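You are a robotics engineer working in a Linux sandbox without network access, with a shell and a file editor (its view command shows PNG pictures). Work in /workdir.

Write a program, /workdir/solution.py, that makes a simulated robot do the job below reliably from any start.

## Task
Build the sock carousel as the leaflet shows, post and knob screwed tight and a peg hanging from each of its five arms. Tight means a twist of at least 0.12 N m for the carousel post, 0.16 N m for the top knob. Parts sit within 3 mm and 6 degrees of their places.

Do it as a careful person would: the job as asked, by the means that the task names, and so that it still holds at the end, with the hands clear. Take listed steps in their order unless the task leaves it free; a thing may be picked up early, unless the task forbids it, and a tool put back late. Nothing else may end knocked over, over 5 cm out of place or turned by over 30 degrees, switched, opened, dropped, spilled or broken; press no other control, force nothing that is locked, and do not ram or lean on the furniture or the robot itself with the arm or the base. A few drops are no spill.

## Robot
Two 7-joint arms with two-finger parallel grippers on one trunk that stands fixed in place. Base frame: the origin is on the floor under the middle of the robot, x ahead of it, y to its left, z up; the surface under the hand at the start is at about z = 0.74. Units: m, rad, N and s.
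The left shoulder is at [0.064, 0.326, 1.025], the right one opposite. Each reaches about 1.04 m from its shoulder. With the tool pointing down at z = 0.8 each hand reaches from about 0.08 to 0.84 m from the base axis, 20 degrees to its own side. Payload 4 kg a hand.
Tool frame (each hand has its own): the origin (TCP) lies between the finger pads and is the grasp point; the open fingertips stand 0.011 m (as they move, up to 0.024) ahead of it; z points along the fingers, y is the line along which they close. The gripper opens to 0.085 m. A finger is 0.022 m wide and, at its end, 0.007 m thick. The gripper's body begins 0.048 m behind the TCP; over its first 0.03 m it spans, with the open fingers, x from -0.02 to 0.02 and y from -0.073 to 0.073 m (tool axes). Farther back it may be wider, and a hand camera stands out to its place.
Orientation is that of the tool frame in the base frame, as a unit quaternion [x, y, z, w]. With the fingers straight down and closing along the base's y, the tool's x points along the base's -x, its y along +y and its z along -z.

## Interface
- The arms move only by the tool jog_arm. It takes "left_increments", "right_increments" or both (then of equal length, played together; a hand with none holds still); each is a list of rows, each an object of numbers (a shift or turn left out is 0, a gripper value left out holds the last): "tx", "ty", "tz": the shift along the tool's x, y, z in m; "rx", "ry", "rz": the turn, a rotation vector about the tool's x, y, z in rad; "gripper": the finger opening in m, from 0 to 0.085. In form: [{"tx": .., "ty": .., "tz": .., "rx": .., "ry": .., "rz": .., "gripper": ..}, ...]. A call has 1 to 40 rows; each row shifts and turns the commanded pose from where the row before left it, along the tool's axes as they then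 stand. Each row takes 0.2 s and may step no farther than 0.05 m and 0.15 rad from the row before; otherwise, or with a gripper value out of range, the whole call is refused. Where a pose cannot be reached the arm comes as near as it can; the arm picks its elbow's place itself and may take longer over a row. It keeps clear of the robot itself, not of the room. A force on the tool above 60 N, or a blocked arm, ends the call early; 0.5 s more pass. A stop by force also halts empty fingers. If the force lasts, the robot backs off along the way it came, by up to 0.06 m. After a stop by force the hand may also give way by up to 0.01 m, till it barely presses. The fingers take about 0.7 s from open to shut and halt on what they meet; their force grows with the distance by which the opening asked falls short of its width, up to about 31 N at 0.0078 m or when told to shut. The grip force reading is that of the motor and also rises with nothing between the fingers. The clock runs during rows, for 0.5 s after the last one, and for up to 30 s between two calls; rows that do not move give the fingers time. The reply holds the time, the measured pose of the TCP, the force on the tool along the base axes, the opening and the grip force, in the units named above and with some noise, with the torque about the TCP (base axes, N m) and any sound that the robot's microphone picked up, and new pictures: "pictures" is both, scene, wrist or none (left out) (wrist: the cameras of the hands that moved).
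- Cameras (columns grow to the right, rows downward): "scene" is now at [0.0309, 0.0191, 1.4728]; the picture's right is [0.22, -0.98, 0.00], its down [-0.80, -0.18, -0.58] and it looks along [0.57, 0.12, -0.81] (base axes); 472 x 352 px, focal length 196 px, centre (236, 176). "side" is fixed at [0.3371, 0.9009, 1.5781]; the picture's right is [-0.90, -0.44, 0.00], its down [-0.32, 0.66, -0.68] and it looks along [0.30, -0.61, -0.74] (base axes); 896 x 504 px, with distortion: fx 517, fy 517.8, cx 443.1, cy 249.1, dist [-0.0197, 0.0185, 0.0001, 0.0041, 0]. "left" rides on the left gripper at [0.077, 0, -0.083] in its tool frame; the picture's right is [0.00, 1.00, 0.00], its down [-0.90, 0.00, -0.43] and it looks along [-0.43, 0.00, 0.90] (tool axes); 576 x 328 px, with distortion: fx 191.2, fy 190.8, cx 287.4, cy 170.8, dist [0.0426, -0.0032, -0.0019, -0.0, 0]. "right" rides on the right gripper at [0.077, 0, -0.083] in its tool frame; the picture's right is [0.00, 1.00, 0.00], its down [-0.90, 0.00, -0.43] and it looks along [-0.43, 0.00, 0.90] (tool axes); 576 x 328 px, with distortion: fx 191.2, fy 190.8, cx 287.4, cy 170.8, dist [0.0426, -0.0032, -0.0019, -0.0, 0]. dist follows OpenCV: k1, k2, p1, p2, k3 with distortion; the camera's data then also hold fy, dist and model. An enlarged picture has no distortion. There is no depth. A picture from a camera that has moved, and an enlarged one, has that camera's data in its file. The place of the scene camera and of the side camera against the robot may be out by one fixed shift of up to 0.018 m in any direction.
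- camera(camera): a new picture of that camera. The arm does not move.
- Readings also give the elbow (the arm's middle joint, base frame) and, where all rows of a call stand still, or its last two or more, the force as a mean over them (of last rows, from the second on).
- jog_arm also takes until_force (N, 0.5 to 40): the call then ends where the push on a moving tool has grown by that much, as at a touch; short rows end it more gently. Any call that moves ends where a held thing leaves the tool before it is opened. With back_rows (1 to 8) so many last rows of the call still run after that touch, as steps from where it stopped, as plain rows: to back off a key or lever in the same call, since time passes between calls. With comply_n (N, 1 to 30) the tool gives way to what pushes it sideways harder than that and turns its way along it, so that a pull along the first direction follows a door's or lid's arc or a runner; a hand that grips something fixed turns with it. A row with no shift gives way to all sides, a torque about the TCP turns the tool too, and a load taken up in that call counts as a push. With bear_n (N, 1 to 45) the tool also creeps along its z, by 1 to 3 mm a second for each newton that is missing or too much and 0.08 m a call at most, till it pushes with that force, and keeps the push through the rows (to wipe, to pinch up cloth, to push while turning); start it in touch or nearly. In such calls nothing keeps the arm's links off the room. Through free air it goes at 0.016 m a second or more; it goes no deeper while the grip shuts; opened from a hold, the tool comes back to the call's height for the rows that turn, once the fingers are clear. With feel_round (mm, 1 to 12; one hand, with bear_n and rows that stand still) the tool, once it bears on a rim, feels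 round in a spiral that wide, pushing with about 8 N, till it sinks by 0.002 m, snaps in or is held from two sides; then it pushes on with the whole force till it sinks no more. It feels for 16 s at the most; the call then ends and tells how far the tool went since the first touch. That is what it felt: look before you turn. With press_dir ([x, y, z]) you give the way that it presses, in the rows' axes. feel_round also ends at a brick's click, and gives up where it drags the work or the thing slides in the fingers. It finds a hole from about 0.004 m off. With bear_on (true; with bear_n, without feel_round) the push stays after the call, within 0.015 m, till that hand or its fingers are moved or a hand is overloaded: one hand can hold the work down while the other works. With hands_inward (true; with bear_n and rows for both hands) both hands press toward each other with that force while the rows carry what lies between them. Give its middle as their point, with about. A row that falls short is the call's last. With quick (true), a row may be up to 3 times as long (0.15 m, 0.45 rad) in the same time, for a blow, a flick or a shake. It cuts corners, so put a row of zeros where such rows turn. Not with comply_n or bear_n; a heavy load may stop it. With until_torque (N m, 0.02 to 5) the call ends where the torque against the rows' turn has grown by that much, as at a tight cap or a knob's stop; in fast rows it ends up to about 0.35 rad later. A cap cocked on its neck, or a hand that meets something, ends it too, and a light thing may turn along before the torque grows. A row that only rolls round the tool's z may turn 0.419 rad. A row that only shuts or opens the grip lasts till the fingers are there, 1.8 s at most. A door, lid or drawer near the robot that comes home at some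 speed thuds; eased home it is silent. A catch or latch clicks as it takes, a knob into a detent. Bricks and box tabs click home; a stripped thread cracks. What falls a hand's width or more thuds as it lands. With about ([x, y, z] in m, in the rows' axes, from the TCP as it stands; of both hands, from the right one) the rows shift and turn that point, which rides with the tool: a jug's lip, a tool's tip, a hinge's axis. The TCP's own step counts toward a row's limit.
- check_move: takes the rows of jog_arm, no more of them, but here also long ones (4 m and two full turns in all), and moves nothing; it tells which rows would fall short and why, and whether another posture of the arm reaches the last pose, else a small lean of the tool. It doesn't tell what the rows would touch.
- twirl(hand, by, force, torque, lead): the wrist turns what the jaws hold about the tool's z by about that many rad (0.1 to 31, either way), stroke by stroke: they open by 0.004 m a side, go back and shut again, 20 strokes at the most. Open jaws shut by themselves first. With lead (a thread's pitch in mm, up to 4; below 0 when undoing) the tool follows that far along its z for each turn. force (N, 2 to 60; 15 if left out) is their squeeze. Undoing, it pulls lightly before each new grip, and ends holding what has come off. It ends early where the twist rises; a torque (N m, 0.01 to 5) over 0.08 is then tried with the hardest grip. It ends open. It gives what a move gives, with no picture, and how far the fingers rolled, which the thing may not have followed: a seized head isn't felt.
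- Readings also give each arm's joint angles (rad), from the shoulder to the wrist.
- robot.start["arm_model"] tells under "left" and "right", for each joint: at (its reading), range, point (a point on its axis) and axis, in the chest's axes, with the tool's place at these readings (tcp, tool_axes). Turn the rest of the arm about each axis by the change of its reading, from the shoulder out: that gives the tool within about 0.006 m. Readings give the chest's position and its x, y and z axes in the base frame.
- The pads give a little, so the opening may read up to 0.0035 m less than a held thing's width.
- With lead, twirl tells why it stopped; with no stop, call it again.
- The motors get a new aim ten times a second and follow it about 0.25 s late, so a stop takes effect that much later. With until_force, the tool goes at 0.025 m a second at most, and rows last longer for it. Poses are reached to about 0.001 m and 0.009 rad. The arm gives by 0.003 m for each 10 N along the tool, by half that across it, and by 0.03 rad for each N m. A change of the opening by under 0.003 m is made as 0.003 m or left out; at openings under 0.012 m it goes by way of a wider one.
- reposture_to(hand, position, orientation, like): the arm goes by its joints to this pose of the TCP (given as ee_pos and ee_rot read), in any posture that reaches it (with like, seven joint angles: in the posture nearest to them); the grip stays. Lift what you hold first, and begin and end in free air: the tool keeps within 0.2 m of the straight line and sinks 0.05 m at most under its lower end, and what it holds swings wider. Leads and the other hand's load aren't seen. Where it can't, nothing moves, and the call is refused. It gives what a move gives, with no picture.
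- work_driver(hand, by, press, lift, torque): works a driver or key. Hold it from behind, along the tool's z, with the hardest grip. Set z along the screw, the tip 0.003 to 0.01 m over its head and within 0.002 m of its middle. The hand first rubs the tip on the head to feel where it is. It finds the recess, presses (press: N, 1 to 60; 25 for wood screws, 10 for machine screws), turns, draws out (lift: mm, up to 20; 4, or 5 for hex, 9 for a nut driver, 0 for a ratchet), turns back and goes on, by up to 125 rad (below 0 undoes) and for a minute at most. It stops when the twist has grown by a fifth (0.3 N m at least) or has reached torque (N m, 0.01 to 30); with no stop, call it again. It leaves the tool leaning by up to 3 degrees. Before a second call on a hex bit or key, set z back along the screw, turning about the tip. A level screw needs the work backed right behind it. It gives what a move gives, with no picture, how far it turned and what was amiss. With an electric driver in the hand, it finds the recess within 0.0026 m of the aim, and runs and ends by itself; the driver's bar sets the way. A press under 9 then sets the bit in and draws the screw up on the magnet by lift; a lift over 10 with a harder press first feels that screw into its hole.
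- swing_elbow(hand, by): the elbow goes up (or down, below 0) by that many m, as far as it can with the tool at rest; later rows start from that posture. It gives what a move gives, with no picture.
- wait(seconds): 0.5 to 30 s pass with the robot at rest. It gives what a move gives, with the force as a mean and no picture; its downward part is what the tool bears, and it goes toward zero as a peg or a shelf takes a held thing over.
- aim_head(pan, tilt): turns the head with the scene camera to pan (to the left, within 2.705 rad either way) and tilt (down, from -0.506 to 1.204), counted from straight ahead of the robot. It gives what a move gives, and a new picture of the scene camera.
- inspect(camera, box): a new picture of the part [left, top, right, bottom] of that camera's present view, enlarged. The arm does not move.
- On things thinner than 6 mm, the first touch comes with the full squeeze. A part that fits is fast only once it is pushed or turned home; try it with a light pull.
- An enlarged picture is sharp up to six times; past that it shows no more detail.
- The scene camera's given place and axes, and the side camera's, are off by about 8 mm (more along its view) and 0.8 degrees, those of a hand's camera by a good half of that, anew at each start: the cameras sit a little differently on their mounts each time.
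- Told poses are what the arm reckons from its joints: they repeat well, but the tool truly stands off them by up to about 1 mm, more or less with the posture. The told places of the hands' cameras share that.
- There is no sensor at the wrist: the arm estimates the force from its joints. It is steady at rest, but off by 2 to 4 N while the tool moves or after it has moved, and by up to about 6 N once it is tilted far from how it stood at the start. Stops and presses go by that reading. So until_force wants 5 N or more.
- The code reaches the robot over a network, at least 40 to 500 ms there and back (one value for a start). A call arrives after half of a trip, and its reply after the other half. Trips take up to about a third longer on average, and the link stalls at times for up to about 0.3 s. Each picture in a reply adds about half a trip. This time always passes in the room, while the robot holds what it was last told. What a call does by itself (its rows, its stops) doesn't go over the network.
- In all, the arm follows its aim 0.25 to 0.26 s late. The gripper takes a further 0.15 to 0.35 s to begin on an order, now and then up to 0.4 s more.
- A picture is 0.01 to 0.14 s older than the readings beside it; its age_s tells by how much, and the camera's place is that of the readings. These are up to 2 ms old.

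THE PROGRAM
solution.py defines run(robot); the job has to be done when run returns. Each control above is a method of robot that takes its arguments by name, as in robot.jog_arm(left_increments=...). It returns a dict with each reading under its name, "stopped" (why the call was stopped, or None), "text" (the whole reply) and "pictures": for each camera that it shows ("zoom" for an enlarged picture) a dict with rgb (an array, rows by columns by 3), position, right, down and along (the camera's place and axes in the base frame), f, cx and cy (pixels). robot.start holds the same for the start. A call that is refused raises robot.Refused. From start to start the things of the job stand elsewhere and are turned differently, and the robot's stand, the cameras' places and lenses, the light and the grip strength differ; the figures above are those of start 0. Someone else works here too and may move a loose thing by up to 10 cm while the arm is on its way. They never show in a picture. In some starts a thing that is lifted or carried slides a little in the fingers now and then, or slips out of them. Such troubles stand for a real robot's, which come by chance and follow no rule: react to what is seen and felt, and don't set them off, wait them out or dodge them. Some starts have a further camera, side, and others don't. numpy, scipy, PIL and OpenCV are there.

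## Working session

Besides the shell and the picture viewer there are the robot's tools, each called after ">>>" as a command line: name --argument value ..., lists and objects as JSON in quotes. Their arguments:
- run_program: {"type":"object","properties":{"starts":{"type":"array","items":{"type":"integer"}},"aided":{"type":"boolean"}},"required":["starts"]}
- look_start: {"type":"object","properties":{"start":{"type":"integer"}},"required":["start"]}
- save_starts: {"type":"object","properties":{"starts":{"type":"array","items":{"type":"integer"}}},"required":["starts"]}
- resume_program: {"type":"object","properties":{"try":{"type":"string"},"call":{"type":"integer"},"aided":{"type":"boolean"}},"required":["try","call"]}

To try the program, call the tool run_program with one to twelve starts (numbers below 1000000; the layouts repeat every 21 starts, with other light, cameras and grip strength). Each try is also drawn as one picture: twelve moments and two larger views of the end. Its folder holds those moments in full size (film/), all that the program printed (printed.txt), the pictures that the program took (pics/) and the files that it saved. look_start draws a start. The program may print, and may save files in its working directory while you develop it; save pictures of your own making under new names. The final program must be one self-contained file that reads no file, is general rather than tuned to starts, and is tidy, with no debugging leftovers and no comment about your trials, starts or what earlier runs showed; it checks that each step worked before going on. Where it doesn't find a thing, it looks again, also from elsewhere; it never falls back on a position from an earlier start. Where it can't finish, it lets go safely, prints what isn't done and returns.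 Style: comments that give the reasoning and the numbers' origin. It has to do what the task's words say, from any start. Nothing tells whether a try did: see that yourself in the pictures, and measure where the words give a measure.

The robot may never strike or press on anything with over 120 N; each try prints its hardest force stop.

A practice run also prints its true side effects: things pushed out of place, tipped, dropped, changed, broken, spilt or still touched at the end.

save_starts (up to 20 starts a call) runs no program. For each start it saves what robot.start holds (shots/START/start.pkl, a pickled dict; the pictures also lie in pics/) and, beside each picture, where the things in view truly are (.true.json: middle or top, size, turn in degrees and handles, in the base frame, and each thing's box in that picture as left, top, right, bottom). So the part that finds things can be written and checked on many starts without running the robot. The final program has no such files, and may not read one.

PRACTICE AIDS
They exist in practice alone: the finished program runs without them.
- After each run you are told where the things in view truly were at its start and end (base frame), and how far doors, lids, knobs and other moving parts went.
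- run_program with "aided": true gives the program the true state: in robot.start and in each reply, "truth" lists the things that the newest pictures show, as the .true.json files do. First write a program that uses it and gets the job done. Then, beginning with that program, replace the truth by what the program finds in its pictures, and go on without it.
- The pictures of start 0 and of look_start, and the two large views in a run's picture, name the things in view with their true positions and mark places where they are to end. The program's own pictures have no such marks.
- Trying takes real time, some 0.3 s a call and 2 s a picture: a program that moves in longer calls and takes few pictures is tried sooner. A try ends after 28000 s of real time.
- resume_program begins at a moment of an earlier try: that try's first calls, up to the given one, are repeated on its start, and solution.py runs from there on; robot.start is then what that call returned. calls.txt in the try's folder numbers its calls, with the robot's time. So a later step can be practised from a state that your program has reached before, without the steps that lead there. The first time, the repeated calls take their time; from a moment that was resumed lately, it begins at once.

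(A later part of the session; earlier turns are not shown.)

```bash
cd /workdir && cat src/30_vision.py
```

```text
# ---------------------------------------------------------------- seeing
# Things are first found by matching their silhouettes in a plan view, then measured by sliding the
# edges of their models onto the edges in the picture.

CELL = 2 * MM  # pixel size of the plan view
PLAN_HEIGHT = TABLE + 0.012  # about the middle of a lying part
PLAN_CORNER, PLAN_SIZE = np.array([0.2, -0.66]), (430, 700)  # the table within the robot's reach


def ramp(value, zero, one):
    return np.clip((value - zero) / (one - zero), 0, 1).astype(np.float32)


def disc_kernel(radius):
    return cv2.getStructuringElement(cv2.MORPH_ELLIPSE, (2 * radius + 1, 2 * radius + 1))


def grown(mask, pixels):
    return cv2.dilate(mask, disc_kernel(pixels))


def sample(image, uv):
    return cv2.remap(image, uv.astype(np.float32), None, cv2.INTER_LINEAR, borderMode=cv2.BORDER_REPLICATE)


def edge_field(image, full):
    """Edge strength (1 from a gradient of `full` on) as a vector at twice the edge's angle.

    Doubling the angle makes dark-to-light and light-to-dark edges alike, and the product of two
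    such fields rewards parallel edges while clutter cancels out.
    """
    g = np.atleast_3d(cv2.Scharr(image, cv2.CV_32F, 1, 0) + 1j * cv2.Scharr(image, cv2.CV_32F, 0, 1)) / 32
    doubled = (g * g).mean(axis=2)
    strength = np.sqrt(np.abs(doubled)) + 1e-9
    doubled *= np.minimum(strength / full, 1) / strength ** 2
    return np.dstack([doubled.real, doubled.imag]).astype(np.float32)


class Camera:
    """A pinhole camera; size is rows by columns."""

    def __init__(self, pose, f, centre, size):
        self.pose, self.f, self.centre, self.size = pose, f, np.array(centre, float), size

    def project(self, points):
        local = self.pose.inv()(points)
        return self.f * local[..., :2] / np.maximum(local[..., 2:], 1e-3) + self.centre

    def on_plane(self, uv, z):
        ray = np.concatenate([(uv - self.centre) / self.f, np.ones_like(uv[..., :1])], axis=-1) @ self.pose.R.T
        return self.pose.p + ray * (z - self.pose.p[2]) / np.minimum(ray[..., 2:], -1e-3)

    def pixel(self, point):
        """The size of a pixel at that point."""
        return max(self.pose.inv()(point)[2], 0.02) / self.f

    def shows(self, uv, border=3):
        return ((uv >= border) & (uv < np.array(self.size[::-1]) - border)).all(axis=-1)

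    def cropped(self, low, high):
        return Camera(self.pose, self.f, self.centre - low, tuple(np.subtract(high, low)[::-1]))

    def silhouette(self, solids, holes, pose):
        """What these solids cover in the picture. With holes None, their bores count as covered too."""
        def filled(*outlines):
            image = np.zeros(np.multiply(self.size, 2), np.uint8)
            for points in outlines:
                uv = np.clip(2 * self.project(pose(points)) + 0.5, -1e5, 1e5)
                cv2.fillConvexPoly(image, cv2.convexHull(np.round(uv * 8).astype(np.int32)), 1, shift=3)
            return image

        bored = [s for s in solids if holes is not None and getattr(s, "bore", 0)]
        image = filled(*[s.hull for s in solids if s not in bored])
        for s in bored:
            through = [filled(circle_marks(centre, s.bore)[0]) for centre, _ in s.rims]
            image |= filled(s.hull) & ~(through[0] & through[1])
        if holes:
            eye = pose.inv()(self.pose.p)
            image &= ~filled(*[points for points, facing in holes if (eye - points[0]) @ facing > 0])
        return cv2.resize(image.astype(np.float32), self.size[::-1], interpolation=cv2.INTER_AREA)


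class View:
    """An enlarged, and so undistorted, picture of a hand's camera."""

    def __init__(self, picture, hand):
        self.hand, self.f, self.centre = hand, picture["f"], (picture["cx"], picture["cy"])
        # The picture's axes are given more finely than the tool's quaternion.
        self.tool = Pose(hand.pose.p, picture_pose(picture).R @ hand.mount.R.T)
        self.front = gripper_shapes(round(hand.opening / MM))[0]
        self.held = [hand.held] if hand.load else []
        # In logarithms a colour cast or a change of exposure is a mere offset.
        self.log = cv2.GaussianBlur(np.log(picture["rgb"].astype(np.float32) + 15), (0, 0), 0.7)

    @property
    def camera(self):
        return Camera(self.tool @ self.hand.lens, self.f, self.centre, self.log.shape[:2])

    def edges(self, shape, pose, hiders=()):
        """The model's edge points and directions (in its own frame) that this picture can show."""
        camera = self.camera
        P, T = shape.contours(pose.inv()(camera.pose.p))
        seen = camera.shows(camera.project(pose(P)))
        for other, where in [(self.front, self.tool)] + [(t.shape, t.pose) for t in hiders]:
            if seen.any():
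                margin = 0.3 * MM if other is self.front else -0.3 * MM
                seen[seen] = ~other.hides((where.inv() @ pose)(P[seen]), where.inv()(camera.pose.p), margin)
        return P[seen], T[seen]

    def hidden(self, thing, behind):
        """Whether a good part of a thing lies behind another."""
        back = behind.pose.inv()
        return behind.shape.hides(back(thing.skin), back(self.camera.pose.p), 0).mean() > 0.3

    def seek_edges(self, P, T, reach):
        """For world points on model edges: pixels, edge normals, pixels to the picture's edge, its strength."""
        camera = self.camera
        uv = camera.project(P)
        along = unit(camera.project(P + 1e-4 * T) - uv)
        normal = along[:, ::-1] * [1, -1]
        t = np.arange(-reach - 2, reach + 2.01, 0.5)
        profile = np.mean([sample(self.log, (uv + k * along)[:, None] + t[:, None] * normal[:, None])
                           for k in (-2, -1, 0, 1, 2)], axis=0)
        g = np.linalg.norm(ndimage.gaussian_filter1d(profile, 1.4, axis=1, order=1), axis=2) * 2
        peak = (g[:, 1:-1] >= g[:, 2:]) & (g[:, 1:-1] >= g[:, :-2]) & (np.abs(t[1:-1]) <= reach)
        # A near edge is preferred to a strong one.
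        merit = peak * np.sqrt(g[:, 1:-1]) * np.exp(-0.5 * (t[1:-1] / (0.6 * reach)) ** 2)
        i, k = np.arange(len(uv)), merit.argmax(axis=1) + 1
        a, b, c = g[i, k - 1], g[i, k], g[i, k + 1]
        offset = t[k] + 0.5 * np.clip(0.5 * (a - c) / np.minimum(a - 2 * b + c, -1e-9), -0.5, 0.5)
        return uv, normal, offset, ramp(b, 0.012, 0.04) * peak.any(axis=1)


def picture_pose(picture):
    axes = np.column_stack([picture["right"], picture["down"], picture["along"]])
    return Pose(picture["position"], Rotation.from_matrix(axes).as_matrix())


Fit = namedtuple("Fit", "pose support count")


def fit(views, shape, pose, spread, axes=np.eye(3), reach=3 * MM, hiders=()):
    """Moves a model until its edges lie on those of the pictures.

    spread is how far it may be off: shifts in mm and turns in degrees, along and about `axes`.
    support is the share of its edge points that ended on an edge, count their number.
    """
    sigma = np.maximum(np.r_[np.multiply(spread[:3], MM), np.radians(spread[3:])], 1e-6)
    guess, x, support = pose, np.zeros(6), np.zeros(0)
    for step, share in enumerate((1, 0.7, 0.45, 0.3, 0.15, 0, 0)):
        if step in (0, 3):
            edges = [view.edges(shape, pose, hiders) for view in views]
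        rows, misses, weights, scales, near = [], [], [], [], []
        for view, (P, T) in zip(views, edges):
            if len(P) < 5:
                continue
            camera, P, pivot = view.camera, pose(P), pose(shape.middle)
            pixel = camera.pixel(P.mean(axis=0))
            pixels = max(share * reach / pixel, 2.5)
            uv, normal, offset, strength = view.seek_edges(P, T @ pose.R.T, pixels)
            moves = [a + 0 * P for a in axes.T] + [np.cross(a, P - pivot) for a in axes.T]
            rows.append(np.column_stack([((camera.project(P + 1e-5 * m) - uv) * normal).sum(axis=1) / 1e-5
                                         for m in moves]) * pixel)
            misses.append(offset * pixel)
            weights.append(strength)
            scales.append(np.full(len(P), max(pixels / 3.5, 0.7) * pixel))
            near.append(strength * (np.abs(offset) < max(1.2, 0.35 * MM / pixel)))
        if not rows:
            return Fit(guess, 0.0, 0)
        J, miss, weight, scale, support = map(np.concatenate, (rows, misses, weights, scales, near))
        dx = np.zeros(6)
        for _ in range(6):
            # Neighbouring points err together, so each counts as if it were four times as uncertain.
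            w = weight / (1 + ((miss - J @ dx) / scale) ** 2) ** 2 / (4 * np.maximum(scale, 0.15 * MM)) ** 2
            dx = np.linalg.solve(J.T @ (J * w[:, None]) + np.diag(sigma ** -2), J.T @ (w * miss) - x / sigma ** 2)
        x += dx
        pose = guess.turned(turn(axes @ x[3:]), guess(shape.middle)).shifted(axes @ x[:3])
    return Fit(pose, float(support.mean()), len(support))


def search(view, shape, pose, spread, axes=np.eye(3), hiders=()):
    """Like fit, for a model that may be far off: tries poses in ever narrower clouds first."""
    camera, random = view.camera, np.random.default_rng(0)
    P, T = view.edges(shape, pose, hiders)
    if len(P) < 12:
        return Fit(pose, 0.0, 0)
    every = max(1, len(P) // 120)
    P, T, pivot = pose(P[::every]), T[::every] @ pose.R.T, pose(shape.middle)
    pixel = camera.pixel(P.mean(axis=0))
    field = edge_field(view.log, 0.04)
    span = np.r_[np.multiply(spread[:3], MM), np.radians(spread[3:])]
    best, tries = np.zeros((1, 6)), 720 if max(spread) < 7 else 3600
    for share, blur in ((1, 1.2 * MM), (0.25, 0.6 * MM), (0.08, 0.3 * MM)):
        x = np.vstack([best, np.repeat(best, tries // len(best), axis=0)
                       + share * span * random.uniform(-1, 1, (tries, 6))])
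        R = turn(x[:, 3:] @ axes.T).transpose(0, 2, 1)
        points = (P - pivot) @ R + pivot + (x[:, :3] @ axes.T)[:, None]
        uv = camera.project(points)
        a, b = np.moveaxis(unit(camera.project(points + 1e-4 * T @ R) - uv), -1, 0)
        seen = sample(cv2.GaussianBlur(field, (0, 0), max(blur / pixel, 0.7)), uv)
        score = ((seen[..., 0] * (b * b - a * a) - seen[..., 1] * 2 * a * b) * camera.shows(uv)).mean(axis=1)
        best = x[np.argsort(-score)[:24]]
    pose = pose.turned(turn(axes @ best[0, 3:]), pivot).shifted(axes @ best[0, :3])
    return fit([view], shape, pose, spread, axes, 1 * MM, hiders)


class Plan:
    """A view redrawn as from straight above, with a map for each colour."""

    def __init__(self, view, hiders=()):
        self.view, eye = view, view.camera
        # The picture's columns run along the base's y and its rows along x.
        above = Pose(eye.pose.p, [[0, 1, 0], [1, 0, 0], [0, 0, -1]])
        self.camera = Camera(above, (above.p[2] - PLAN_HEIGHT) / CELL, (above.p[:2] - PLAN_CORNER)[::-1] / CELL,
                             PLAN_SIZE)
        grid = np.dstack(np.meshgrid(np.arange(PLAN_SIZE[1]), np.arange(PLAN_SIZE[0]))).astype(float)
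        uv = eye.project(self.camera.on_plane(grid, PLAN_HEIGHT))
        self.pixel = eye.pixel(eye.on_plane(np.array(eye.size[::-1]) / 2, PLAN_HEIGHT))
        self.log = sample(cv2.GaussianBlur(view.log, (0, 0), max(0.3 * CELL / self.pixel, 0.3)), uv)
        self.seen = eye.shows(uv, 1) * (1 - sample(grown(eye.silhouette(view.front.solids, None, view.tool), 4), uv))
        self.seen = self.seen.astype(np.float32)
        for thing in hiders:
            self.hide(thing)

        # Against the grey table, which fills most of any picture, log(R/G) is about 0.55 for the orange
        # plastic, 0.23 for the wood and -0.8 for the teal; log(B/G) is -0.55, -0.37 and 0.
        table = np.median(self.log[self.seen > 0.5], axis=0) if self.seen.max() > 0.5 else np.zeros(3)
        tint = self.log - table.astype(np.float32)
        red, blue, self.light = tint[..., 0] - tint[..., 1], tint[..., 2] - tint[..., 1], tint.mean(axis=2)
        self.grey = ramp(np.hypot(red, blue), 0.2, 0.12)
        orange = ramp(red + 0.5 * blue, 0.09, 0.17)
        teal = ramp(red, -0.16, -0.3)
        # The hub's sockets are teal too, but far darker than its top.
        teal *= ramp(self.light - grown(np.where(teal > 0.5, self.light, -9), 6), -0.7, -0.4)
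        # White is what stands out from the bare table around it.
        bare = self.grey * self.seen * (self.light > -0.55) + np.float32(1e-6)
        filled = cv2.blur(self.light * bare, (31, 31)) / cv2.blur(bare, (31, 31))
        filled = np.where(bare > 0.5, self.light, filled)
        level = cv2.medianBlur(np.uint8(np.clip(filled * 100 + 128, 0, 255)), 31) / np.float32(100) - 1.28
        white = ramp(self.light - level, 0.06, 0.22) * self.grey
        # Bare metal is as grey as the table but for a highlight, which may lie off its middle.
        self.maps = {"orange": orange, "teal": teal, "white": white, "metal": grown(white, 3),
                     "wood": ramp(blue, -0.1, -0.2) * (1 - orange) * ramp(red, 0.02, 0.08),
                     "dark": ramp(self.light, -0.15, -0.35) * self.grey}
        self.covered = grown(np.maximum(np.maximum(orange, teal), white), 1)

    def open_to(self, colour):
        """Where a thing of that colour would show: parts may lie on the wood and hide it."""
        return self.seen * (1 - self.covered) if colour == "wood" else self.seen

    def hide(self, thing):
        self.seen *= 1 - grown(self.camera.silhouette(thing.shape.solids, None, thing.pose), 2)

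    def window(self, thing):
        """A small window round a thing: its top left corner, the silhouette, the coloured part, and a ring outside."""
        uv = self.camera.project(thing.pose(thing.shape.hull))
        low, high = np.floor(uv.min(axis=0)).astype(int) - 9, np.ceil(uv.max(axis=0)).astype(int) + 9
        camera = self.camera.cropped(low, high)
        whole = camera.silhouette(thing.shape.solids, thing.shape.holes, thing.pose)
        if thing.kind is POST:
            return low, whole, camera.silhouette([HIGHLIGHT], (), thing.pose), grown(whole, 8) - grown(whole, 4)
        inside = whole
        if thing.kind is ARM:
            # Only its upper face is brighter than the table: where it overlaps itself, raised.
            inside = np.minimum(whole, camera.silhouette(thing.shape.solids, (), thing.pose.shifted(10 * MM * UP)))
        return low, whole, inside, grown(whole, 3) - grown(whole, 1)

    @staticmethod
    def patch(image, low, size):
        return cv2.warpAffine(image, np.array([[1.0, 0, -low[0]], [0, 1, -low[1]]]), size[::-1])

    def agreement(self, thing):
        """The share of a thing that is in view, how much of that has its colour, and how much around it."""
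        low, whole, inside, around = self.window(thing)
        seen, usable, colour = [self.patch(image, low, whole.shape) for image in (
            self.seen, self.open_to(thing.kind.colour), self.maps[thing.kind.colour])]

        def share(region):
            return (region * usable * colour).sum() / ((region * usable).sum() + 1e-6)

        in_view, coloured = (inside * seen).sum() / inside.sum(), share(inside)
        if thing.kind is ARM:
            # A bright streak is no arm without the ring.
            ring_only = self.camera.cropped(low, low + whole.shape[::-1]).silhouette(ARM.shape.solids[1:2], (), thing.pose)
            coloured = np.sqrt(coloured * share(inside * ring_only))
        return in_view, coloured, share(around)

    def matches(self, kind, rest, low, high, yaws, scorer):
        """For each heading, the best score and place of a silhouette whose middle lies in that box."""
        spot = self.camera.on_plane((low + high) / 2, PLAN_HEIGHT)
        for yaw in yaws:
            thing = Thing.lying(kind, rest, spot, yaw)
            corner, *templates = self.window(thing)
            size = tuple(np.add(templates[0].shape, (high - low)[::-1]))

            def correlate(image, template, corner=corner - (high - low) // 2, size=size):
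                return cv2.matchTemplate(self.patch(image, corner, size), template, cv2.TM_CCORR)

            scores = scorer(correlate, *templates)
            shift = (np.array(np.unravel_index(scores.argmax(), scores.shape)) - ((high - low) // 2)[::-1]) * CELL
            # What stands higher than the plan's plane moves less than its image there.
            shift *= (self.camera.pose.p[2] - thing.middle[2]) / (self.camera.pose.p[2] - PLAN_HEIGHT)
            yield scores.max(), Thing.lying(kind, rest, spot[:2] + shift, yaw)

    def best_match(self, *arguments):
        return max(self.matches(*arguments), key=lambda match: match[0])

    def rematch(self, thing, yaws, scorer):
        """A silhouette changes with its place in the picture, so a match from a wide box is made again."""
        middle = self.camera.project(thing.middle).astype(int)
        return self.best_match(thing.kind, thing.rest, middle - 12, middle + 12, yaws, scorer)

    def find_coloured(self, colour, choices):
        """Explains the patches of one colour one after the other; yields the plausible readings of each."""
        left = self.maps[colour] * self.open_to(colour)
        vote = (2 * self.maps[colour] - 1) * self.open_to(colour)

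        def scorer(correlate, whole, inside, around):
            return correlate(vote, inside) - 0.5 * correlate(left, around)

        areas = [self.window(Thing.lying(kind, rest, self.camera.pose.p, 0))[1].sum() for kind, rest in choices]
        patches = grown(np.uint8(left > 0.5), 7 if colour == "wood" else 2)
        count, labels, boxes, _ = cv2.connectedComponentsWithStats(patches)
        for label in range(1, count):
            low, high = boxes[label, :2], boxes[label, :2] + boxes[label, 2:4]
            # A patch far larger than the things themselves is the wooden floor.
            while 0.45 * min(areas) < left[labels == label].sum() < 6 * max(areas):
                readings = [self.best_match(kind, rest, low, high, kind.headings(rest), scorer) for kind, rest in choices]
                best, thing = max(readings, key=lambda match: match[0])
                if best < 0.2 * min(areas):
                    break
                yield [t for gain, t in readings if gain > 0.6 * best and np.linalg.norm(t.middle - thing.middle) < 0.03]
                spent = grown(self.camera.silhouette(thing.shape.solids, thing.shape.holes, thing.pose), 1)
                left *= 1 - spent
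                vote -= spent * np.maximum(vote, 0)

    def extent(self):
        rows, columns = np.nonzero(self.seen > 0.5)
        return np.array([columns.min(), rows.min()]), np.array([columns.max(), rows.max()])

    def find_grey(self, kind, rest, count):
        """The likeliest places of a thing without a colour of its own, by its outline and its brightness."""
        field = edge_field(self.log, 0.05) * (1 - grown(1 - self.seen * self.grey, 2))[..., None]
        vote = self.maps[kind.colour] * self.seen

        def scorer(correlate, whole, inside, around):
            outline = edge_field(cv2.GaussianBlur(whole, (0, 0), 0.7), 0.4)
            return (correlate(field, outline) / np.abs(outline).sum()
                    + correlate(vote, inside / inside.sum() - around / around.sum()))

        yaws, found = kind.headings(rest), []
        matches = sorted(zip(self.matches(kind, rest, *self.extent(), yaws, scorer), yaws), key=lambda m: -m[0][0])
        for (score, thing), yaw in matches:
            if len(found) < count and score > 0.6 and all(
                    np.linalg.norm(thing.pose.p - other.pose.p) > 0.04 for other in found):
                found.append(self.rematch(thing, yaw + np.radians([-2, 0, 2]), scorer)[1])
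        return found

    def find_leaflet(self):
        """The leaflet's lower hem: a long strip that is brighter than the table before and beside it."""
        def slopes(image):
            return np.dstack([cv2.Scharr(image, cv2.CV_32F, dx, 1 - dx) / 32 for dx in (0, 1)])

        field = np.clip(slopes(self.light), -0.15, 0.15) * (1 - grown(1 - self.seen, 2))[..., None]

        def scorer(correlate, whole, inside, around):
            rim = slopes(cv2.GaussianBlur(whole, (0, 0), 1.5))
            # The strip's top edge is no edge of the leaflet.
            rim[..., 0] = np.maximum(rim[..., 0], 0)
            return correlate(field, rim)

        # It is set up to face the robot.
        yaws = np.radians(np.arange(-45, 46, 3))
        score, hem = self.rematch(self.best_match(HEM, "upright", *self.extent(), yaws, scorer)[1], yaws, scorer)
        return Thing(LEAFLET, hem.pose, "upright", score)


def fit_lens(mount, sightings, guess):
    """The camera's place on the tool, from where one point was seen (camera frame) at several tool poses.

    Also gives that point, and by how much each sighting misses it across the line of sight.
    """
    # The mount is off by some millimetres and half a degree; the point's height over the table is known.
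    sigma = np.array([6 * MM] * 3 + [0.006] * 3 + [30 * MM, 30 * MM, 0.7 * MM])

    def solution(x):
        lens, point = mount @ Pose(x[:3], turn(x[3:6])), guess + x[6:]
        errors = np.array([least_turn(seen, UP) @ ((tool @ lens).inv()(point) - seen) for tool, seen in sightings])
        return lens, point, errors

    def residuals(x):
        # Across the line of sight the arm's own error counts most; along it, the error of the apparent size.
        return np.r_[(solution(x * sigma)[2] / [0.3 * MM, 0.3 * MM, 2 * MM]).ravel(), x]

    x = least_squares(residuals, np.zeros(9)).x
    lens, point, errors = solution(least_squares(residuals, x, loss="cauchy", f_scale=2).x * sigma)
    return lens, point, np.linalg.norm(errors[:, :2], axis=1)
```

```bash
cd /workdir && cat devhook.py mk.py brief.sh dev.py && cat ex/inhand.py ex/p1.py ex/dry.py && ls runs | tail -20
```

```text
# ======== development hooks
import sys, pickle, time, traceback, base64
np.set_printoptions(precision=2, suppress=True, linewidth=200)
LOG = open("log.txt", "w")
CLOCK = [0.0, 0]
def log(*a):
    print("[%6.1f #%d]" % tuple(CLOCK), *a, file=LOG, flush=True)
def _P(p): return (p.p, p.R)
KINDS = {k.name: k for k in list(globals().values()) if isinstance(k, Kind) and k is not HEM}
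def dump_things(ts): return [(t.kind.name, _P(t.pose), t.rest, t.score) for t in ts]
def load_things(ds): return [Thing(KINDS[n], Pose(*p), r, s) for n, p, r, s in ds]
KNOWN = []; JOB = []; TRUTH = []; LAST = {}
def snapshot():
    j = JOB[0]; w = j.world
    return dict(stand=dump_things(w.stand), loose=dump_things(w.loose), built=dump_things(w.built), tumbled=[k.name for k in w.tumbled], extra={k: v for k, v in vars(j).items() if isinstance(v, (bool, int, float, str, set))},
                hands={h.name: dict(lens=_P(h.lens), mount=_P(h.mount), width=h.load_width, load=dump_things([h.load] if h.load else [])) for h in j.hands})
_read = Hand.read
def read(self, reply):
    CLOCK[0] = reply["time_s"]; self.reply = reply
    return _read(self, reply)
Hand.read = read
_init = Explorer.__init__
class Counting:
    def __init__(s, r): LAST.update(r.start); s._r = r; s.start = r.start; s.Refused = r.Refused
    def __getattr__(s, n):
        f = getattr(s._r, n)
        def g(**k):
            try: rep = f(**k)
            except s.Refused as x:
                log("REFUSED", n, {a: np.round(b, 3).tolist() if a in ("position", "like") else b for a, b in k.items() if a in ("hand", "position", "like")}, x); raise
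            CLOCK[1] += 1; CLOCK[0] = rep.get("time_s", CLOCK[0])
            LAST.update(rep)
            if rep.get("truth"):
                TRUTH[:] = rep["truth"]
                for t in TRUTH:
                    if not any(o["name"] == t["name"] and np.linalg.norm(np.subtract(o["centre"], t["centre"])) < 0.006 for o in KNOWN):
                        KNOWN.append(t)
                        if CLOCK[1] > 15 and t["centre"][2] < 0.8: log("SEEN", t["name"], t["centre"], t["yaw"], t["tilt"])
            h = k.get("hand") or k.get("camera") or ("left" if "left_increments" in k else "right")
            if n not in ("inspect", "camera") and h in ("left", "right"):
                o = {a: b for a, b in k.items() if not a.endswith("increments") and a not in ("hand", "orientation", "like", "position")}
                e = "" if n != "reposture_to" else (np.array(rep[h + "_ee_pos"]) - k["position"]) * 1e3
                extra = [l for l in rep["text"].split("\n") if not l.startswith(("left_", "right_", "time_s", "chest", "head pan", "left joints", "right joints"))]
                log("  ", n[:4], h[0], o, rep[h + "_ee_pos"], e, "F", rep[h + "_wrist_force"], "Tz", rep[h + "_wrist_torque"][2], "w", rep[h + "_width"], " | ".join(extra).replace("the force on the tool changed by as much as was asked; the commanded pose now lies on the row's line, as far along as the tool got", "TOUCH")[:500])
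            return rep
        return g
RESUME = None
def init(self, robot):
    r = Counting(robot)
    if RESUME:
        d = pickle.loads(base64.b64decode(RESUME)); CLOCK[1] = d["call"]
        for p in d["pictures"].values(): p["rgb"] = np.zeros((328, 576, 3))
        r.start = {**d["readings"], **robot.start, "arm_model": d["arm_model"], "pictures": d["pictures"], "chest position": d["readings"]["chest position"], "chest axes": d["readings"]["chest axes"]}
    _init(self, r); JOB[:] = [self]
    if RESUME:
        st = d["state"]; w = self.world
        w.stand, w.loose, w.built = [load_things(st[k]) for k in ("stand", "loose", "built")]; w.tumbled = {KINDS[n] for n in st["tumbled"]}
        for h in self.hands:
            x = st["hands"][h.name]; h.lens, h.mount = Pose(*x["lens"]), Pose(*x["mount"]); h.load = (load_things(x["load"]) or [None])[0]; h.load_width = x.get("width", 0)
        for k, v in st.get("extra", {}).items(): setattr(self, k, v)
def checkpoint(tag=""):
    j = JOB[0]; s = j.robot.start
    log("CHECKPOINT", tag)
    pickle.dump(dict(call=CLOCK[1], state=snapshot(), arm_model=s["arm_model"], readings={k: v for k, v in LAST.items() if k not in ("pictures", "truth", "arm_model")},
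                     pictures={n: {k: (np.asarray(v).tolist()) for k, v in s["pictures"][n].items() if k != "rgb"} for n in ("left", "right")}), open("c%04d.pkl" % CLOCK[1], "wb"))
Explorer.__init__ = init
_view = View.__init__
def view_init(self, picture, hand):
    _view(self, picture, hand); self.n = CLOCK[1]
    pic = {k: v for k, v in picture.items() if k != "rgb"}
    pickle.dump(dict(pic=pic, png=cv2.imencode(".png", picture["rgb"])[1], hand=hand.name, pose=_P(hand.pose), opening=hand.opening,
                     state=snapshot(), truth=list(TRUTH)), open("v%04d.pkl" % CLOCK[1], "wb"))
View.__init__ = view_init
_search = search
def search(view, shape, pose, spread, *a, **k):
    r = _search(view, shape, pose, spread, *a, **k)
    if sys._getframe(1).f_code.co_name == "measure": return r
    name = next((n for n, kk in KINDS.items() if kk.shape is shape), "?")
    log("search", "v%d" % view.n, name, "moved", (r.pose(shape.middle) - pose(shape.middle)) * 1e3, np.degrees(Rotation.from_matrix(r.pose.R @ pose.R.T).as_rotvec()), "support %.2f/%d" % (r.support, r.count))
    return r
_fit_lens = fit_lens
def fit_lens(mount, sightings, guess):
    r = _fit_lens(mount, sightings, guess); d = mount.inv() @ r[0]
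    if len(sightings) > 6: log("lens", (r[0].p - mount.p) * 1e3, Rotation.from_matrix(d.R).as_rotvec() * 1e3, "point", r[1] * 1e3, "miss", r[2] * 1e3)
    return r
_fit = fit
def fit(views, shape, pose, spread, *a, **k):
    r = _fit(views, shape, pose, spread, *a, **k)
    if sys._getframe(1).f_code.co_name not in ("search", "find_leaflet"):
        name = next((n for n, kk in KINDS.items() if kk.shape is shape), "?")
        log("fit   ", "v%d" % views[0].n, name, "moved", (r.pose(shape.middle) - pose(shape.middle)) * 1e3, np.degrees(Rotation.from_matrix(r.pose.R @ pose.R.T).as_rotvec()), "support %.2f/%d" % (r.support, r.count))
    return r
def describe(m):
    a, b = m.thing.pose @ m.grasp, m.seat.pose @ m.grasp
    return "%s %s(%s %.2f) at %s grasp %s tilt %.0f/%.0f open %.0f way %d -> %s %s cost %.2f" % (m.hand.name, m.thing.kind.name, m.thing.rest, m.thing.score, m.thing.middle * 1e3, m.grasp.p * 1e3,
        np.degrees(np.arccos(-a.R[2, 2])), np.degrees(np.arccos(min(1, -b.R[2, 2]))), m.opening * 1e3, len(m.way_out), m.seat.rest or "seat", m.seat.pose.p * 1e3, m.cost)
_pick = Handler.pick
def pick(self, move):
    log("PICK", describe(move)); return _pick(self, move)
Handler.pick = pick
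_tinit = Trouble.__init__
def tinit(self, *a):
    log("TROUBLE", *a); _tinit(self, *a)
Trouble.__init__ = tinit
def tr(*names):
    log("truth", [(t["name"], t["centre"], t["yaw"], t["tilt"]) for t in TRUTH if any(n in t["name"] for n in names)])
_mount = Builder.mount
def mount(self, kind):
    log("MOUNT", kind.name); n = len(self.world.built); _mount(self, kind)
    if len(self.world.built) > n: log("truth high", [(t["name"].split()[-1], t["centre"], t["yaw"], t["tilt"]) for t in TRUTH if t["centre"][2] > 0.8])
    checkpoint(("mounted " if len(self.world.built) > n else "moved ") + kind.name)
Builder.mount = mount
_room = Builder.make_room
def make_room(self):
    if not RESUME or len(self.world.built) < 2:
        checkpoint("bearings"); _room(self); checkpoint("room")
Builder.make_room = make_room
_bear = Builder.get_bearings
def get_bearings(self):
    if not RESUME: _bear(self)
Builder.get_bearings = get_bearings
_print = print
def print(*a, **k):
    if "file" in k: return _print(*a, **k)
    log("NOTE", *a)
    if not str(a[0]).startswith("Setback"): _print(*a)
_run = run
def run(robot):
    try: _run(robot)
    except Exception as x: log(traceback.format_exc()); _print("Error", x)
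    pickle.dump(snapshot(), open("end.pkl", "wb")); log("END cpu", time.process_time())
_lower = Handler.lower
def lower(self, hand, seat, offset=0 * UP):
    r = _lower(self, hand, seat, offset); log("LOWER", offset * 1e3, "above %.1f of %.1f" % (r * 1e3, seat.depth * 1e3), "nose", (seat.pose.inv()(hand.held.pose(hand.load.kind.nose)) - hand.load.kind.nose) * 1e3); return r
Handler.lower = lower
_insert = Handler.insert
def insert(self, hand, seat):
    checkpoint("holding " + hand.load.kind.name); return _insert(self, hand, seat)
Handler.insert = insert
import sys,glob,base64
src=''.join(open(f).read() for f in sorted(glob.glob('/workdir/src/*.py')))
if len(sys.argv)>1:
    src+=open('/workdir/devhook.py').read()
    for f in sys.argv[1:]:
        if f.endswith('.pkl'): src+='RESUME = %r\n'%base64.b64encode(open(f,'rb').read())
        elif f!='-': src+=open(f).read()
open('/workdir/solution.py','w').write(src)
compile(src,'s','exec')
#!/bin/bash
grep -E "PICK|LOWER|TROUBLE|REFUSED|twir|SEEN|Error|stopped|sound|bear_n|NOTE|CHECKPOINT (m|b|r)" runs/$1/log.txt | grep -v "TOUCH$" | grep -v "NOTE Setback" | sed -E "s/'press_dir': \[[^]]*\]//; s/'//g; s/\{by: [^}]*\}//; s/ +/ /g; s/CHECKPOINT/CP/; s/the twist at the wrist.*/TWIST/" | cut -c1-${2:-200}
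from tools import *
import time,sys
exec(''.join(open(f).read() for f in sorted(glob.glob('/workdir/src/*.py'))))
np.set_printoptions(precision=2,suppress=True,linewidth=200)
KINDS = {k.name: k for k in list(globals().values()) if isinstance(k, Kind) and k is not HEM}
def load_things(ds): return [Thing(KINDS[n], Pose(*p), r, s) for n, p, r, s in ds]
class FH: pass
def world_of(st):
    w=World();w.stand,w.loose,w.built=[load_things(st[k]) for k in('stand','loose','built')];w.tumbled={KINDS[n] for n in st['tumbled']};return w
def last_state(run):
    f=f'{run}/end.pkl'
    return pickle.load(open(f,'rb')) if os.path.exists(f) else pickle.load(open(sorted(glob.glob(run+'/v*.pkl'))[-1],'rb'))['state']
def getview(f,final=True):
    d=pickle.load(open(f,'rb'));h=FH();h.name=d['hand'];h.pose=Pose(*d['pose']);h.opening=d['opening']
    st=(last_state(os.path.dirname(f)) if final else d['state'])['hands'][h.name];h.mount=Pose(*st['mount']);h.lens=Pose(*st['lens'])
    ld=load_things(d['state']['hands'][h.name]['load']);h.load=ld[0] if ld else None;h.held=h.load and Thing(h.load.kind,h.pose@h.load.pose)
    pic=dict(d['pic'],rgb=cv2.imdecode(d['png'],1));v=View(pic,h);v.rgb=pic['rgb'];v.world=world_of(d['state']);v.truth=d['truth'];v.pic=pic;v.state=d['state'];return v
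def V(run,n):
    if not os.path.exists(run): run='runs/'+run
    return getview(f'{run}/v{n:04d}.pkl')
def overlay(v,things,s=1.5,hiders=(),colours=None):
    im=cv2.resize(v.rgb,None,fx=s,fy=s,interpolation=cv2.INTER_CUBIC);c=v.camera
    for k,t in enumerate(things):
        P,T=v.edges(t.shape,t.pose,[h for h in hiders if h is not t])
        for u in (c.project(t.pose(P))+0.5)*s-0.5: cv2.circle(im,tuple(np.round(u*8).astype(int).tolist()),6,colours[k] if colours else (255,0,255),-1,cv2.LINE_AA,3)
    return im
class _R: pass
def resume(f):
    d=pickle.load(open(f,'rb'));r=_R()
    for p in d["pictures"].values(): p["rgb"]=np.zeros((328,576,3))
    r.start={**d['readings'],'arm_model':d['arm_model'],'pictures':d['pictures']}
    j=Builder(r);st=d['state'];j.world=j.planner.world=world_of(st)
    for h in j.hands:
        x=st["hands"][h.name]; h.lens,h.mount=Pose(*x["lens"]),Pose(*x["mount"]); h.load=(load_things(x["load"]) or [None])[0]; h.load_width=x.get("width",0)
    return j
from dev import *
def inhand(run,ns):
    allv=sorted(int(os.path.basename(f)[1:5]) for f in glob.glob('runs/'+run+'/v*.pkl'))
    for n in ns:
        v=V(run,n);later=[m for m in allv if m>n];st=pickle.load(open(f'runs/{run}/v{later[0]:04d}.pkl','rb'))['state']
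        ld=load_things(st['hands'][v.hand.name]['load']);
        for tag,l in (('before',[v.hand.load]),('after',ld)):
            if l and l[0]:
                t=Thing(l[0].kind,v.tool@l[0].pose);print(n,tag,t.middle*1e3,'yaw %.0f tilt %.1f'%(np.degrees(heading(t.pose.R[:,0])),np.degrees(np.arccos(t.pose.R[2,2]))))
        print('   ',[(t['name'].split()[-1],t['centre'],t['yaw'],t['tilt']) for t in v.truth if t['centre'][2]>.8])
if __name__=='__main__': inhand(sys.argv[1],map(int,sys.argv[2:]))
from ex.bias import *
rows=[]
for run in sorted(glob.glob('runs/023_*')):
    for f in sorted(glob.glob(run+'/v*.pkl')):
        d=pickle.load(open(f,'rb'));n=int(f[-8:-4])
        if any(t[0]=='post' for t in d['state']['built']) or d['state']['hands'][d['hand']]['load']: continue
        if 20<n<50: continue
        v=getview(f);w=world_of(last_state(run));w.built=v.world.built[:1] if n>50 else world_of(pickle.load(open(sorted(glob.glob(run+'/c*.pkl'))[0],'rb'))['state']).built
        w.loose=[t for t in (v.world.loose if n>50 else world_of(pickle.load(open(sorted(glob.glob(run+'/c*.pkl'))[0],'rb'))['state']).loose) if t.kind is not POST]
        tr=[t for t in v.truth if 'post' in t['name']]
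        if tr and tr[0]['tilt']<45: continue
        plan=Plan(v,w.stand+w.built)
        if plan.seen.sum()<500: continue
        for t in w.lying(ARM)+w.lying(RACK):
            if t.score>.6: plan.hide(t)
        for t in plan.find_grey(POST,'lying',3):
            for flip in (0,1):
                t2=Thing(POST,t.pose.turned(about_z(np.pi*flip),t.middle),'lying')
                ax=about_z(heading(t2.pose.R[:,2]))
                s=search(v,POST.shape,t2.pose,(20,5,.5,.5,.5,3),ax);t2.pose=s.pose
                iv,ins,ar=plan.agreement(t2);e=np.linalg.norm(t2.middle-tr[0]['centre'])*1e3 if tr else 999
                print(run[-6:],n,flip,'err %.0f'%e,'head %.0f'%np.degrees(heading(s.pose.R[:,2])),'sup %.2f/%d view %.2f in %.2f ar %.2f px %.2f'%(s.support,s.count,iv,ins,ar,plan.pixel*1e3),flush=True)
# planning-only run of the whole job
from ex.q7 import *
def dry(b,verbose=True):
    w=b.world;P=b.planner;out=[]
    def say(*a): out.append(' '.join(map(str,a)))
    def travel(hand,*run):
        rd=P.road(hand,*run);hand.pose,hand.joints=rd[-1]
    def at(hand,pose):
        q=hand.chain.solve(pose);hand.pose=pose
        if q is not None: hand.joints=q
    b.travel=travel
    b.find=lambda kind,near=None:w.lying(kind) or (_ for _ in ()).throw(Trouble('none '+kind.name))
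    for h in b.hands: h.photo=lambda *a:None
    def carry(m):
        say(describe(m));h=m.hand;pose=m.thing.pose@m.grasp;b.work_with(h);h.opening=m.opening
        travel(h,backed(pose,LOOK_BACK),pose,pose.shifted(m.way_out[-1]));at(h,pose.shifted(m.way_out[-1]));w.forget(m.thing)
        h.load=Thing(m.thing.kind,m.grasp.inv());h.opening=h.load_width=m.width
        goal=m.seat.pose@m.grasp
        if m.seat.host: travel(h,*P.outlook(h,m.seat))
        else: travel(h,goal.shifted(.029*UP),goal.shifted(HOVER*UP));w.loose.append(Thing(m.thing.kind,m.seat.pose,m.seat.rest,.5))
        h.load=None;h.opening+=.01;at(h,backed(goal,RETREAT));return m
    b.carry=carry
    def drag(shift):
        f=w.built[0]
        for t in b.parts_near(f.skin+shift,.005): carry(P.aside(t))
        m=P.best_move(f,[Seat(None,f.pose.shifted(shift))],[shift]);say('drag',describe(m));assert m;f.pose=f.pose.shifted(shift)
    b.drag_foot=drag
    b.insert=lambda *a:None;b.screw=lambda *a:True;b.release=lambda h:None
    def review(parts):
        middle=np.mean([t.middle for t in parts],axis=0);radius=max(np.linalg.norm(t.middle-middle)+t.shape.radius for t in parts)+.015
        b.look_at(middle,radius,.1+radius)
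    b.review=review
    try:
        b.make_room()
        for _ in range(30):
            if b.to_do(): b.mount(b.to_do()[0])
    except Trouble as x: say('TROUBLE',x,[(t.kind.name,t.rest,(t.middle*1e3).round()) for t in w.lying(b.to_do()[0])])
    return out,b.to_do()
def builder(a):
    if a.isdigit():
        j=cached(f'runs/010_start{a}');b=Builder.__new__(Builder);b.__dict__=j.__dict__;return b
    return resume(a)
if __name__=='__main__':
    for a in sys.argv[1:]:
        if a=='-v': continue
        t0=time.time();b=builder(a);out,left=dry(b)
        print(a,'moves',len(out),'left',len(left),'%.0fs'%(time.time()-t0),flush=True)
        print(*['   '+o for o in (out if '-v' in sys.argv else out[-2:] if left else [])],sep='\n',end='\n' if left or '-v' in sys.argv else '',flush=True)
011_start2
012_start2
013_start2
014_start2
015_start2
016_start2
017_start2
018_start2
019_start2
020_start2
021_start2
022_start2
023_start0
023_start1
023_start3
023_start4
023_start5
023_start6
023_start7
023_start8
```

View /workdir/start0/pics/000_scene.png

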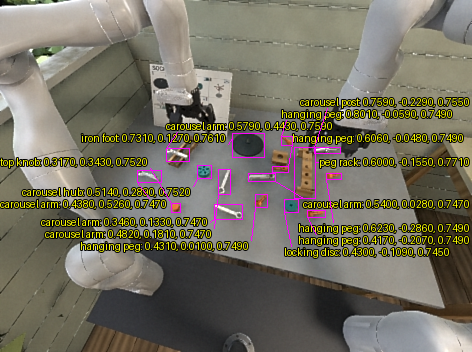

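```bash
cd /workdir && for s in 4 7 8; do awk '/MOUNT knob/{f=1} /mounted knob/{f=0} f' runs/023_start$s/log.txt | grep -E "LOWER|twir|bear_n" | sed -E "s/'press_dir': \[[^]]*\]//; s/'//g; s/\{by: [^}]*\}//; s/ +/ /g; s/the twist at the wrist.*/TWIST/" | cut -c1-220; echo; done
```

```text
[ 901.2 #292] LOWER [0. 0. 0.] above 11.1 of 12.0 nose [ 0.03 0.34 11.11]
[ 903.6 #293] jog_ l {bear_n: 10, comply_n: 4, } [0.664, 0.1131, 0.9779] F [-2.2, 0.6, 10.4] Tz 0.13 w 0.0315 
[ 913.9 #301] LOWER [0. 0. 0.] above 9.7 of 12.0 nose [-0.82 -0.28 9.76]
[ 916.3 #302] jog_ l {bear_n: 10, comply_n: 4, } [0.6602, 0.1106, 0.9732] F [-6.0, -0.8, 9.6] Tz 0.14 w 0.0315 
[ 918.7 #303] jog_ l {bear_n: 10, comply_n: 4, } [0.6601, 0.1106, 0.9732] F [-3.8, -1.1, 9.6] Tz 0.12 w 0.0315 
[ 973.1 #307] twir l [0.6599, 0.1104, 0.9694] F [-0.9, -0.3, 1.2] Tz 0.09 w 0.0468 fingers rolled: 12.566 | strokes: 5
[1035.3 #309] twir l [0.6596, 0.1107, 0.966] F [-3.0, 0.8, 0.5] Tz 0.01 w 0.0468 fingers rolled: 12.566 | strokes: 5
[1116.2 #311] twir l [0.6598, 0.1101, 0.9641] F [-0.7, 1.6, -0.4] Tz 0.12 w 0.0468 fingers rolled: 11.886 | strokes: 7 | stopped: TWIST
[1130.0 #313] twir l [0.6592, 0.1105, 0.9636] F [-1.4, -0.1, -0.5] Tz 0.05 w 0.0477 fingers rolled: 0.035 | strokes: 2 | stopped: TWIST

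[1002.9 #351] LOWER [0. 0. 0.] above -0.7 of 0.0 nose [ 0.11 -0.21 -0.72]
[1042.9 #369] LOWER [0. 0. 0.] above 10.6 of 12.0 nose [-0.02 0.03 10.56]
[1045.2 #370] jog_ r {bear_n: 10, comply_n: 4, } [0.6472, -0.0428, 0.9777] F [-2.2, 0.1, 10.2] Tz -0.08 w 0.0317 
[1054.3 #378] LOWER [0. 0. 0.] above 9.9 of 12.0 nose [0.26 0.02 9.91]
[1056.6 #379] jog_ r {bear_n: 10, comply_n: 4, } [0.6451, -0.0459, 0.9774] F [-1.9, -1.0, 9.8] Tz 0.01 w 0.0317 
[1061.9 #383] LOWER [1.2 0. 0. ] above 10.1 of 12.0 nose [ 1.07 -0.28 10.12]
[1064.2 #384] jog_ r {bear_n: 10, comply_n: 4, } [0.6449, -0.0449, 0.9776] F [-1.7, -0.6, 9.7] Tz 0.12 w 0.0317 
[1069.7 #388] LOWER [-1.2 0. 0. ] above 9.0 of 12.0 nose [-0.92 0.75 9.02]
[1072.0 #389] jog_ r {bear_n: 10, comply_n: 4, } [0.6442, -0.0476, 0.9727] F [-2.1, -2.2, 9.7] Tz -0.13 w 0.0317 
[1074.3 #390] jog_ r {bear_n: 10, comply_n: 4, } [0.6443, -0.0476, 0.9727] F [-2.3, -2.4, 9.8] Tz -0.1 w 0.0317 
[1128.2 #394] twir r [0.6447, -0.0476, 0.9686] F [1.0, 0.0, 1.7] Tz -0.06 w 0.0474 fingers rolled: 12.566 | strokes: 5
[1190.4 #396] twir r [0.6438, -0.0477, 0.9664] F [0.1, 0.8, 1.3] Tz -0.04 w 0.0474 fingers rolled: 12.566 | strokes: 5
[1252.9 #398] twir r [0.6448, -0.0476, 0.9638] F [0.3, -0.4, 1.1] Tz -0.05 w 0.0474 fingers rolled: 12.566 | strokes: 5
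[1278.6 #400] twir r [0.6435, -0.0484, 0.9646] F [2.0, -1.0, 0.3] Tz -0.21 w 0.0474 fingers rolled: 0.297 | strokes: 2 | stopped: TWIST

[ 946.4 #317] LOWER [0. 0. 0.] above 0.0 of 0.0 nose [0.08 0.33 0.04]
[ 972.1 #333] LOWER [0. 0. 0.] above 10.0 of 12.0 nose [ 0.09 0.34 10.01]
[ 974.3 #334] jog_ l {bear_n: 10, comply_n: 4, } [0.668, 0.1043, 0.9737] F [-2.8, 1.8, 9.6] Tz 0.0 w 0.0319 
[ 976.5 #335] jog_ l {bear_n: 10, comply_n: 4, } [0.668, 0.1043, 0.9737] F [-3.2, 2.0, 10.9] Tz 0.02 w 0.0319 
[1029.8 #339] twir l [0.6671, 0.1047, 0.9708] F [-0.2, 0.6, 0.1] Tz 0.03 w 0.0481 fingers rolled: 12.566 | strokes: 5
[1091.8 #341] twir l [0.6678, 0.1044, 0.9681] F [0.6, -0.1, 0.0] Tz 0.03 w 0.0477 fingers rolled: 12.566 | strokes: 5
[1154.2 #343] twir l [0.668, 0.1043, 0.9666] F [-0.8, 1.9, -0.9] Tz -0.02 w 0.0477 fingers rolled: 12.566 | strokes: 5
[1177.9 #345] twir l [0.6669, 0.1043, 0.966] F [1.0, 0.2, 0.1] Tz -0.14 w 0.0477 fingers rolled: 0.017 | strokes: 2 | stopped: TWIST
```

```bash
cd /workdir && cat ex/q6.py | head -40; ls runs | grep 010 | wc -l; grep -n "def compare" -A22 ex/*.py | head -50
```

```text
from ex.t3 import *
class R: pass
def job(run):
    s=int(run.split('start')[1]);r=R();r.start=load(s%21);j=Handler(r);w=World();w.take_stock(survey(run));j.world=j.planner.world=w
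    for h in j.hands: h.pose=h.home;h.joints=h.chain.solve(h.home)
    return j
def describe(m):
    if not m: return None
    a, b = m.thing.pose @ m.grasp, m.seat.pose @ m.grasp
    return "%s %s(%s) at %s grasp %s tilt %.0f/%.0f open %.0f way %d -> %s cost %.2f" % (m.hand.name, m.thing.kind.name, m.thing.rest, m.thing.middle * 1e3//1, m.grasp.p * 1e3//1,
        np.degrees(np.arccos(-a.R[2, 2])), np.degrees(np.arccos(min(1, -b.R[2, 2]))), m.opening * 1e3, len(m.way_out), m.seat.rest or "seat", m.cost)
def turns(host,z,depth,x=0): return [Seat(host,Pose([x,0,z],about_z(a)),depth) for a in np.radians(np.arange(0,360,30))]
if __name__=='__main__':
    j=job(sys.argv[1]);w=j.world;P=j.planner;foot=w.built[0]
    def show(t,seats,**k):
        t0=time.time();m=P.best_move(t,seats,**k);print('%.1fs'%(time.time()-t0),t.kind.name,describe(m));w.forget(t);n=Thing(t.kind,(m.seat if m else seats[0]).pose);w.built.append(n);return n,m
    post,_=show(w.lying(POST)[0],turns(foot,.0285,.0135))
    hub,_=show(w.lying(HUB)[0],turns(post,.125,.059))
    free=[Seat(hub,Pose(R=about_z(k*FIFTH))@Pose([.018,0,.025]),.018) for k in range(5)];arms=[]
    for t in w.lying(ARM):
        n,m=show(t,free);free.remove(m.seat if m else free[0]);arms.append(n)
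    show(w.lying(DISC)[0],turns(post,.162,.022))
    show(w.lying(KNOB)[0],turns(post,.172,.012),upright=True)
    for t in w.lying(PEG):
        n,m=show(t,[s for a in arms for s in turns(a,.012,.056,.098)]);arms.remove(m.seat.host if m else arms[0])
9
```

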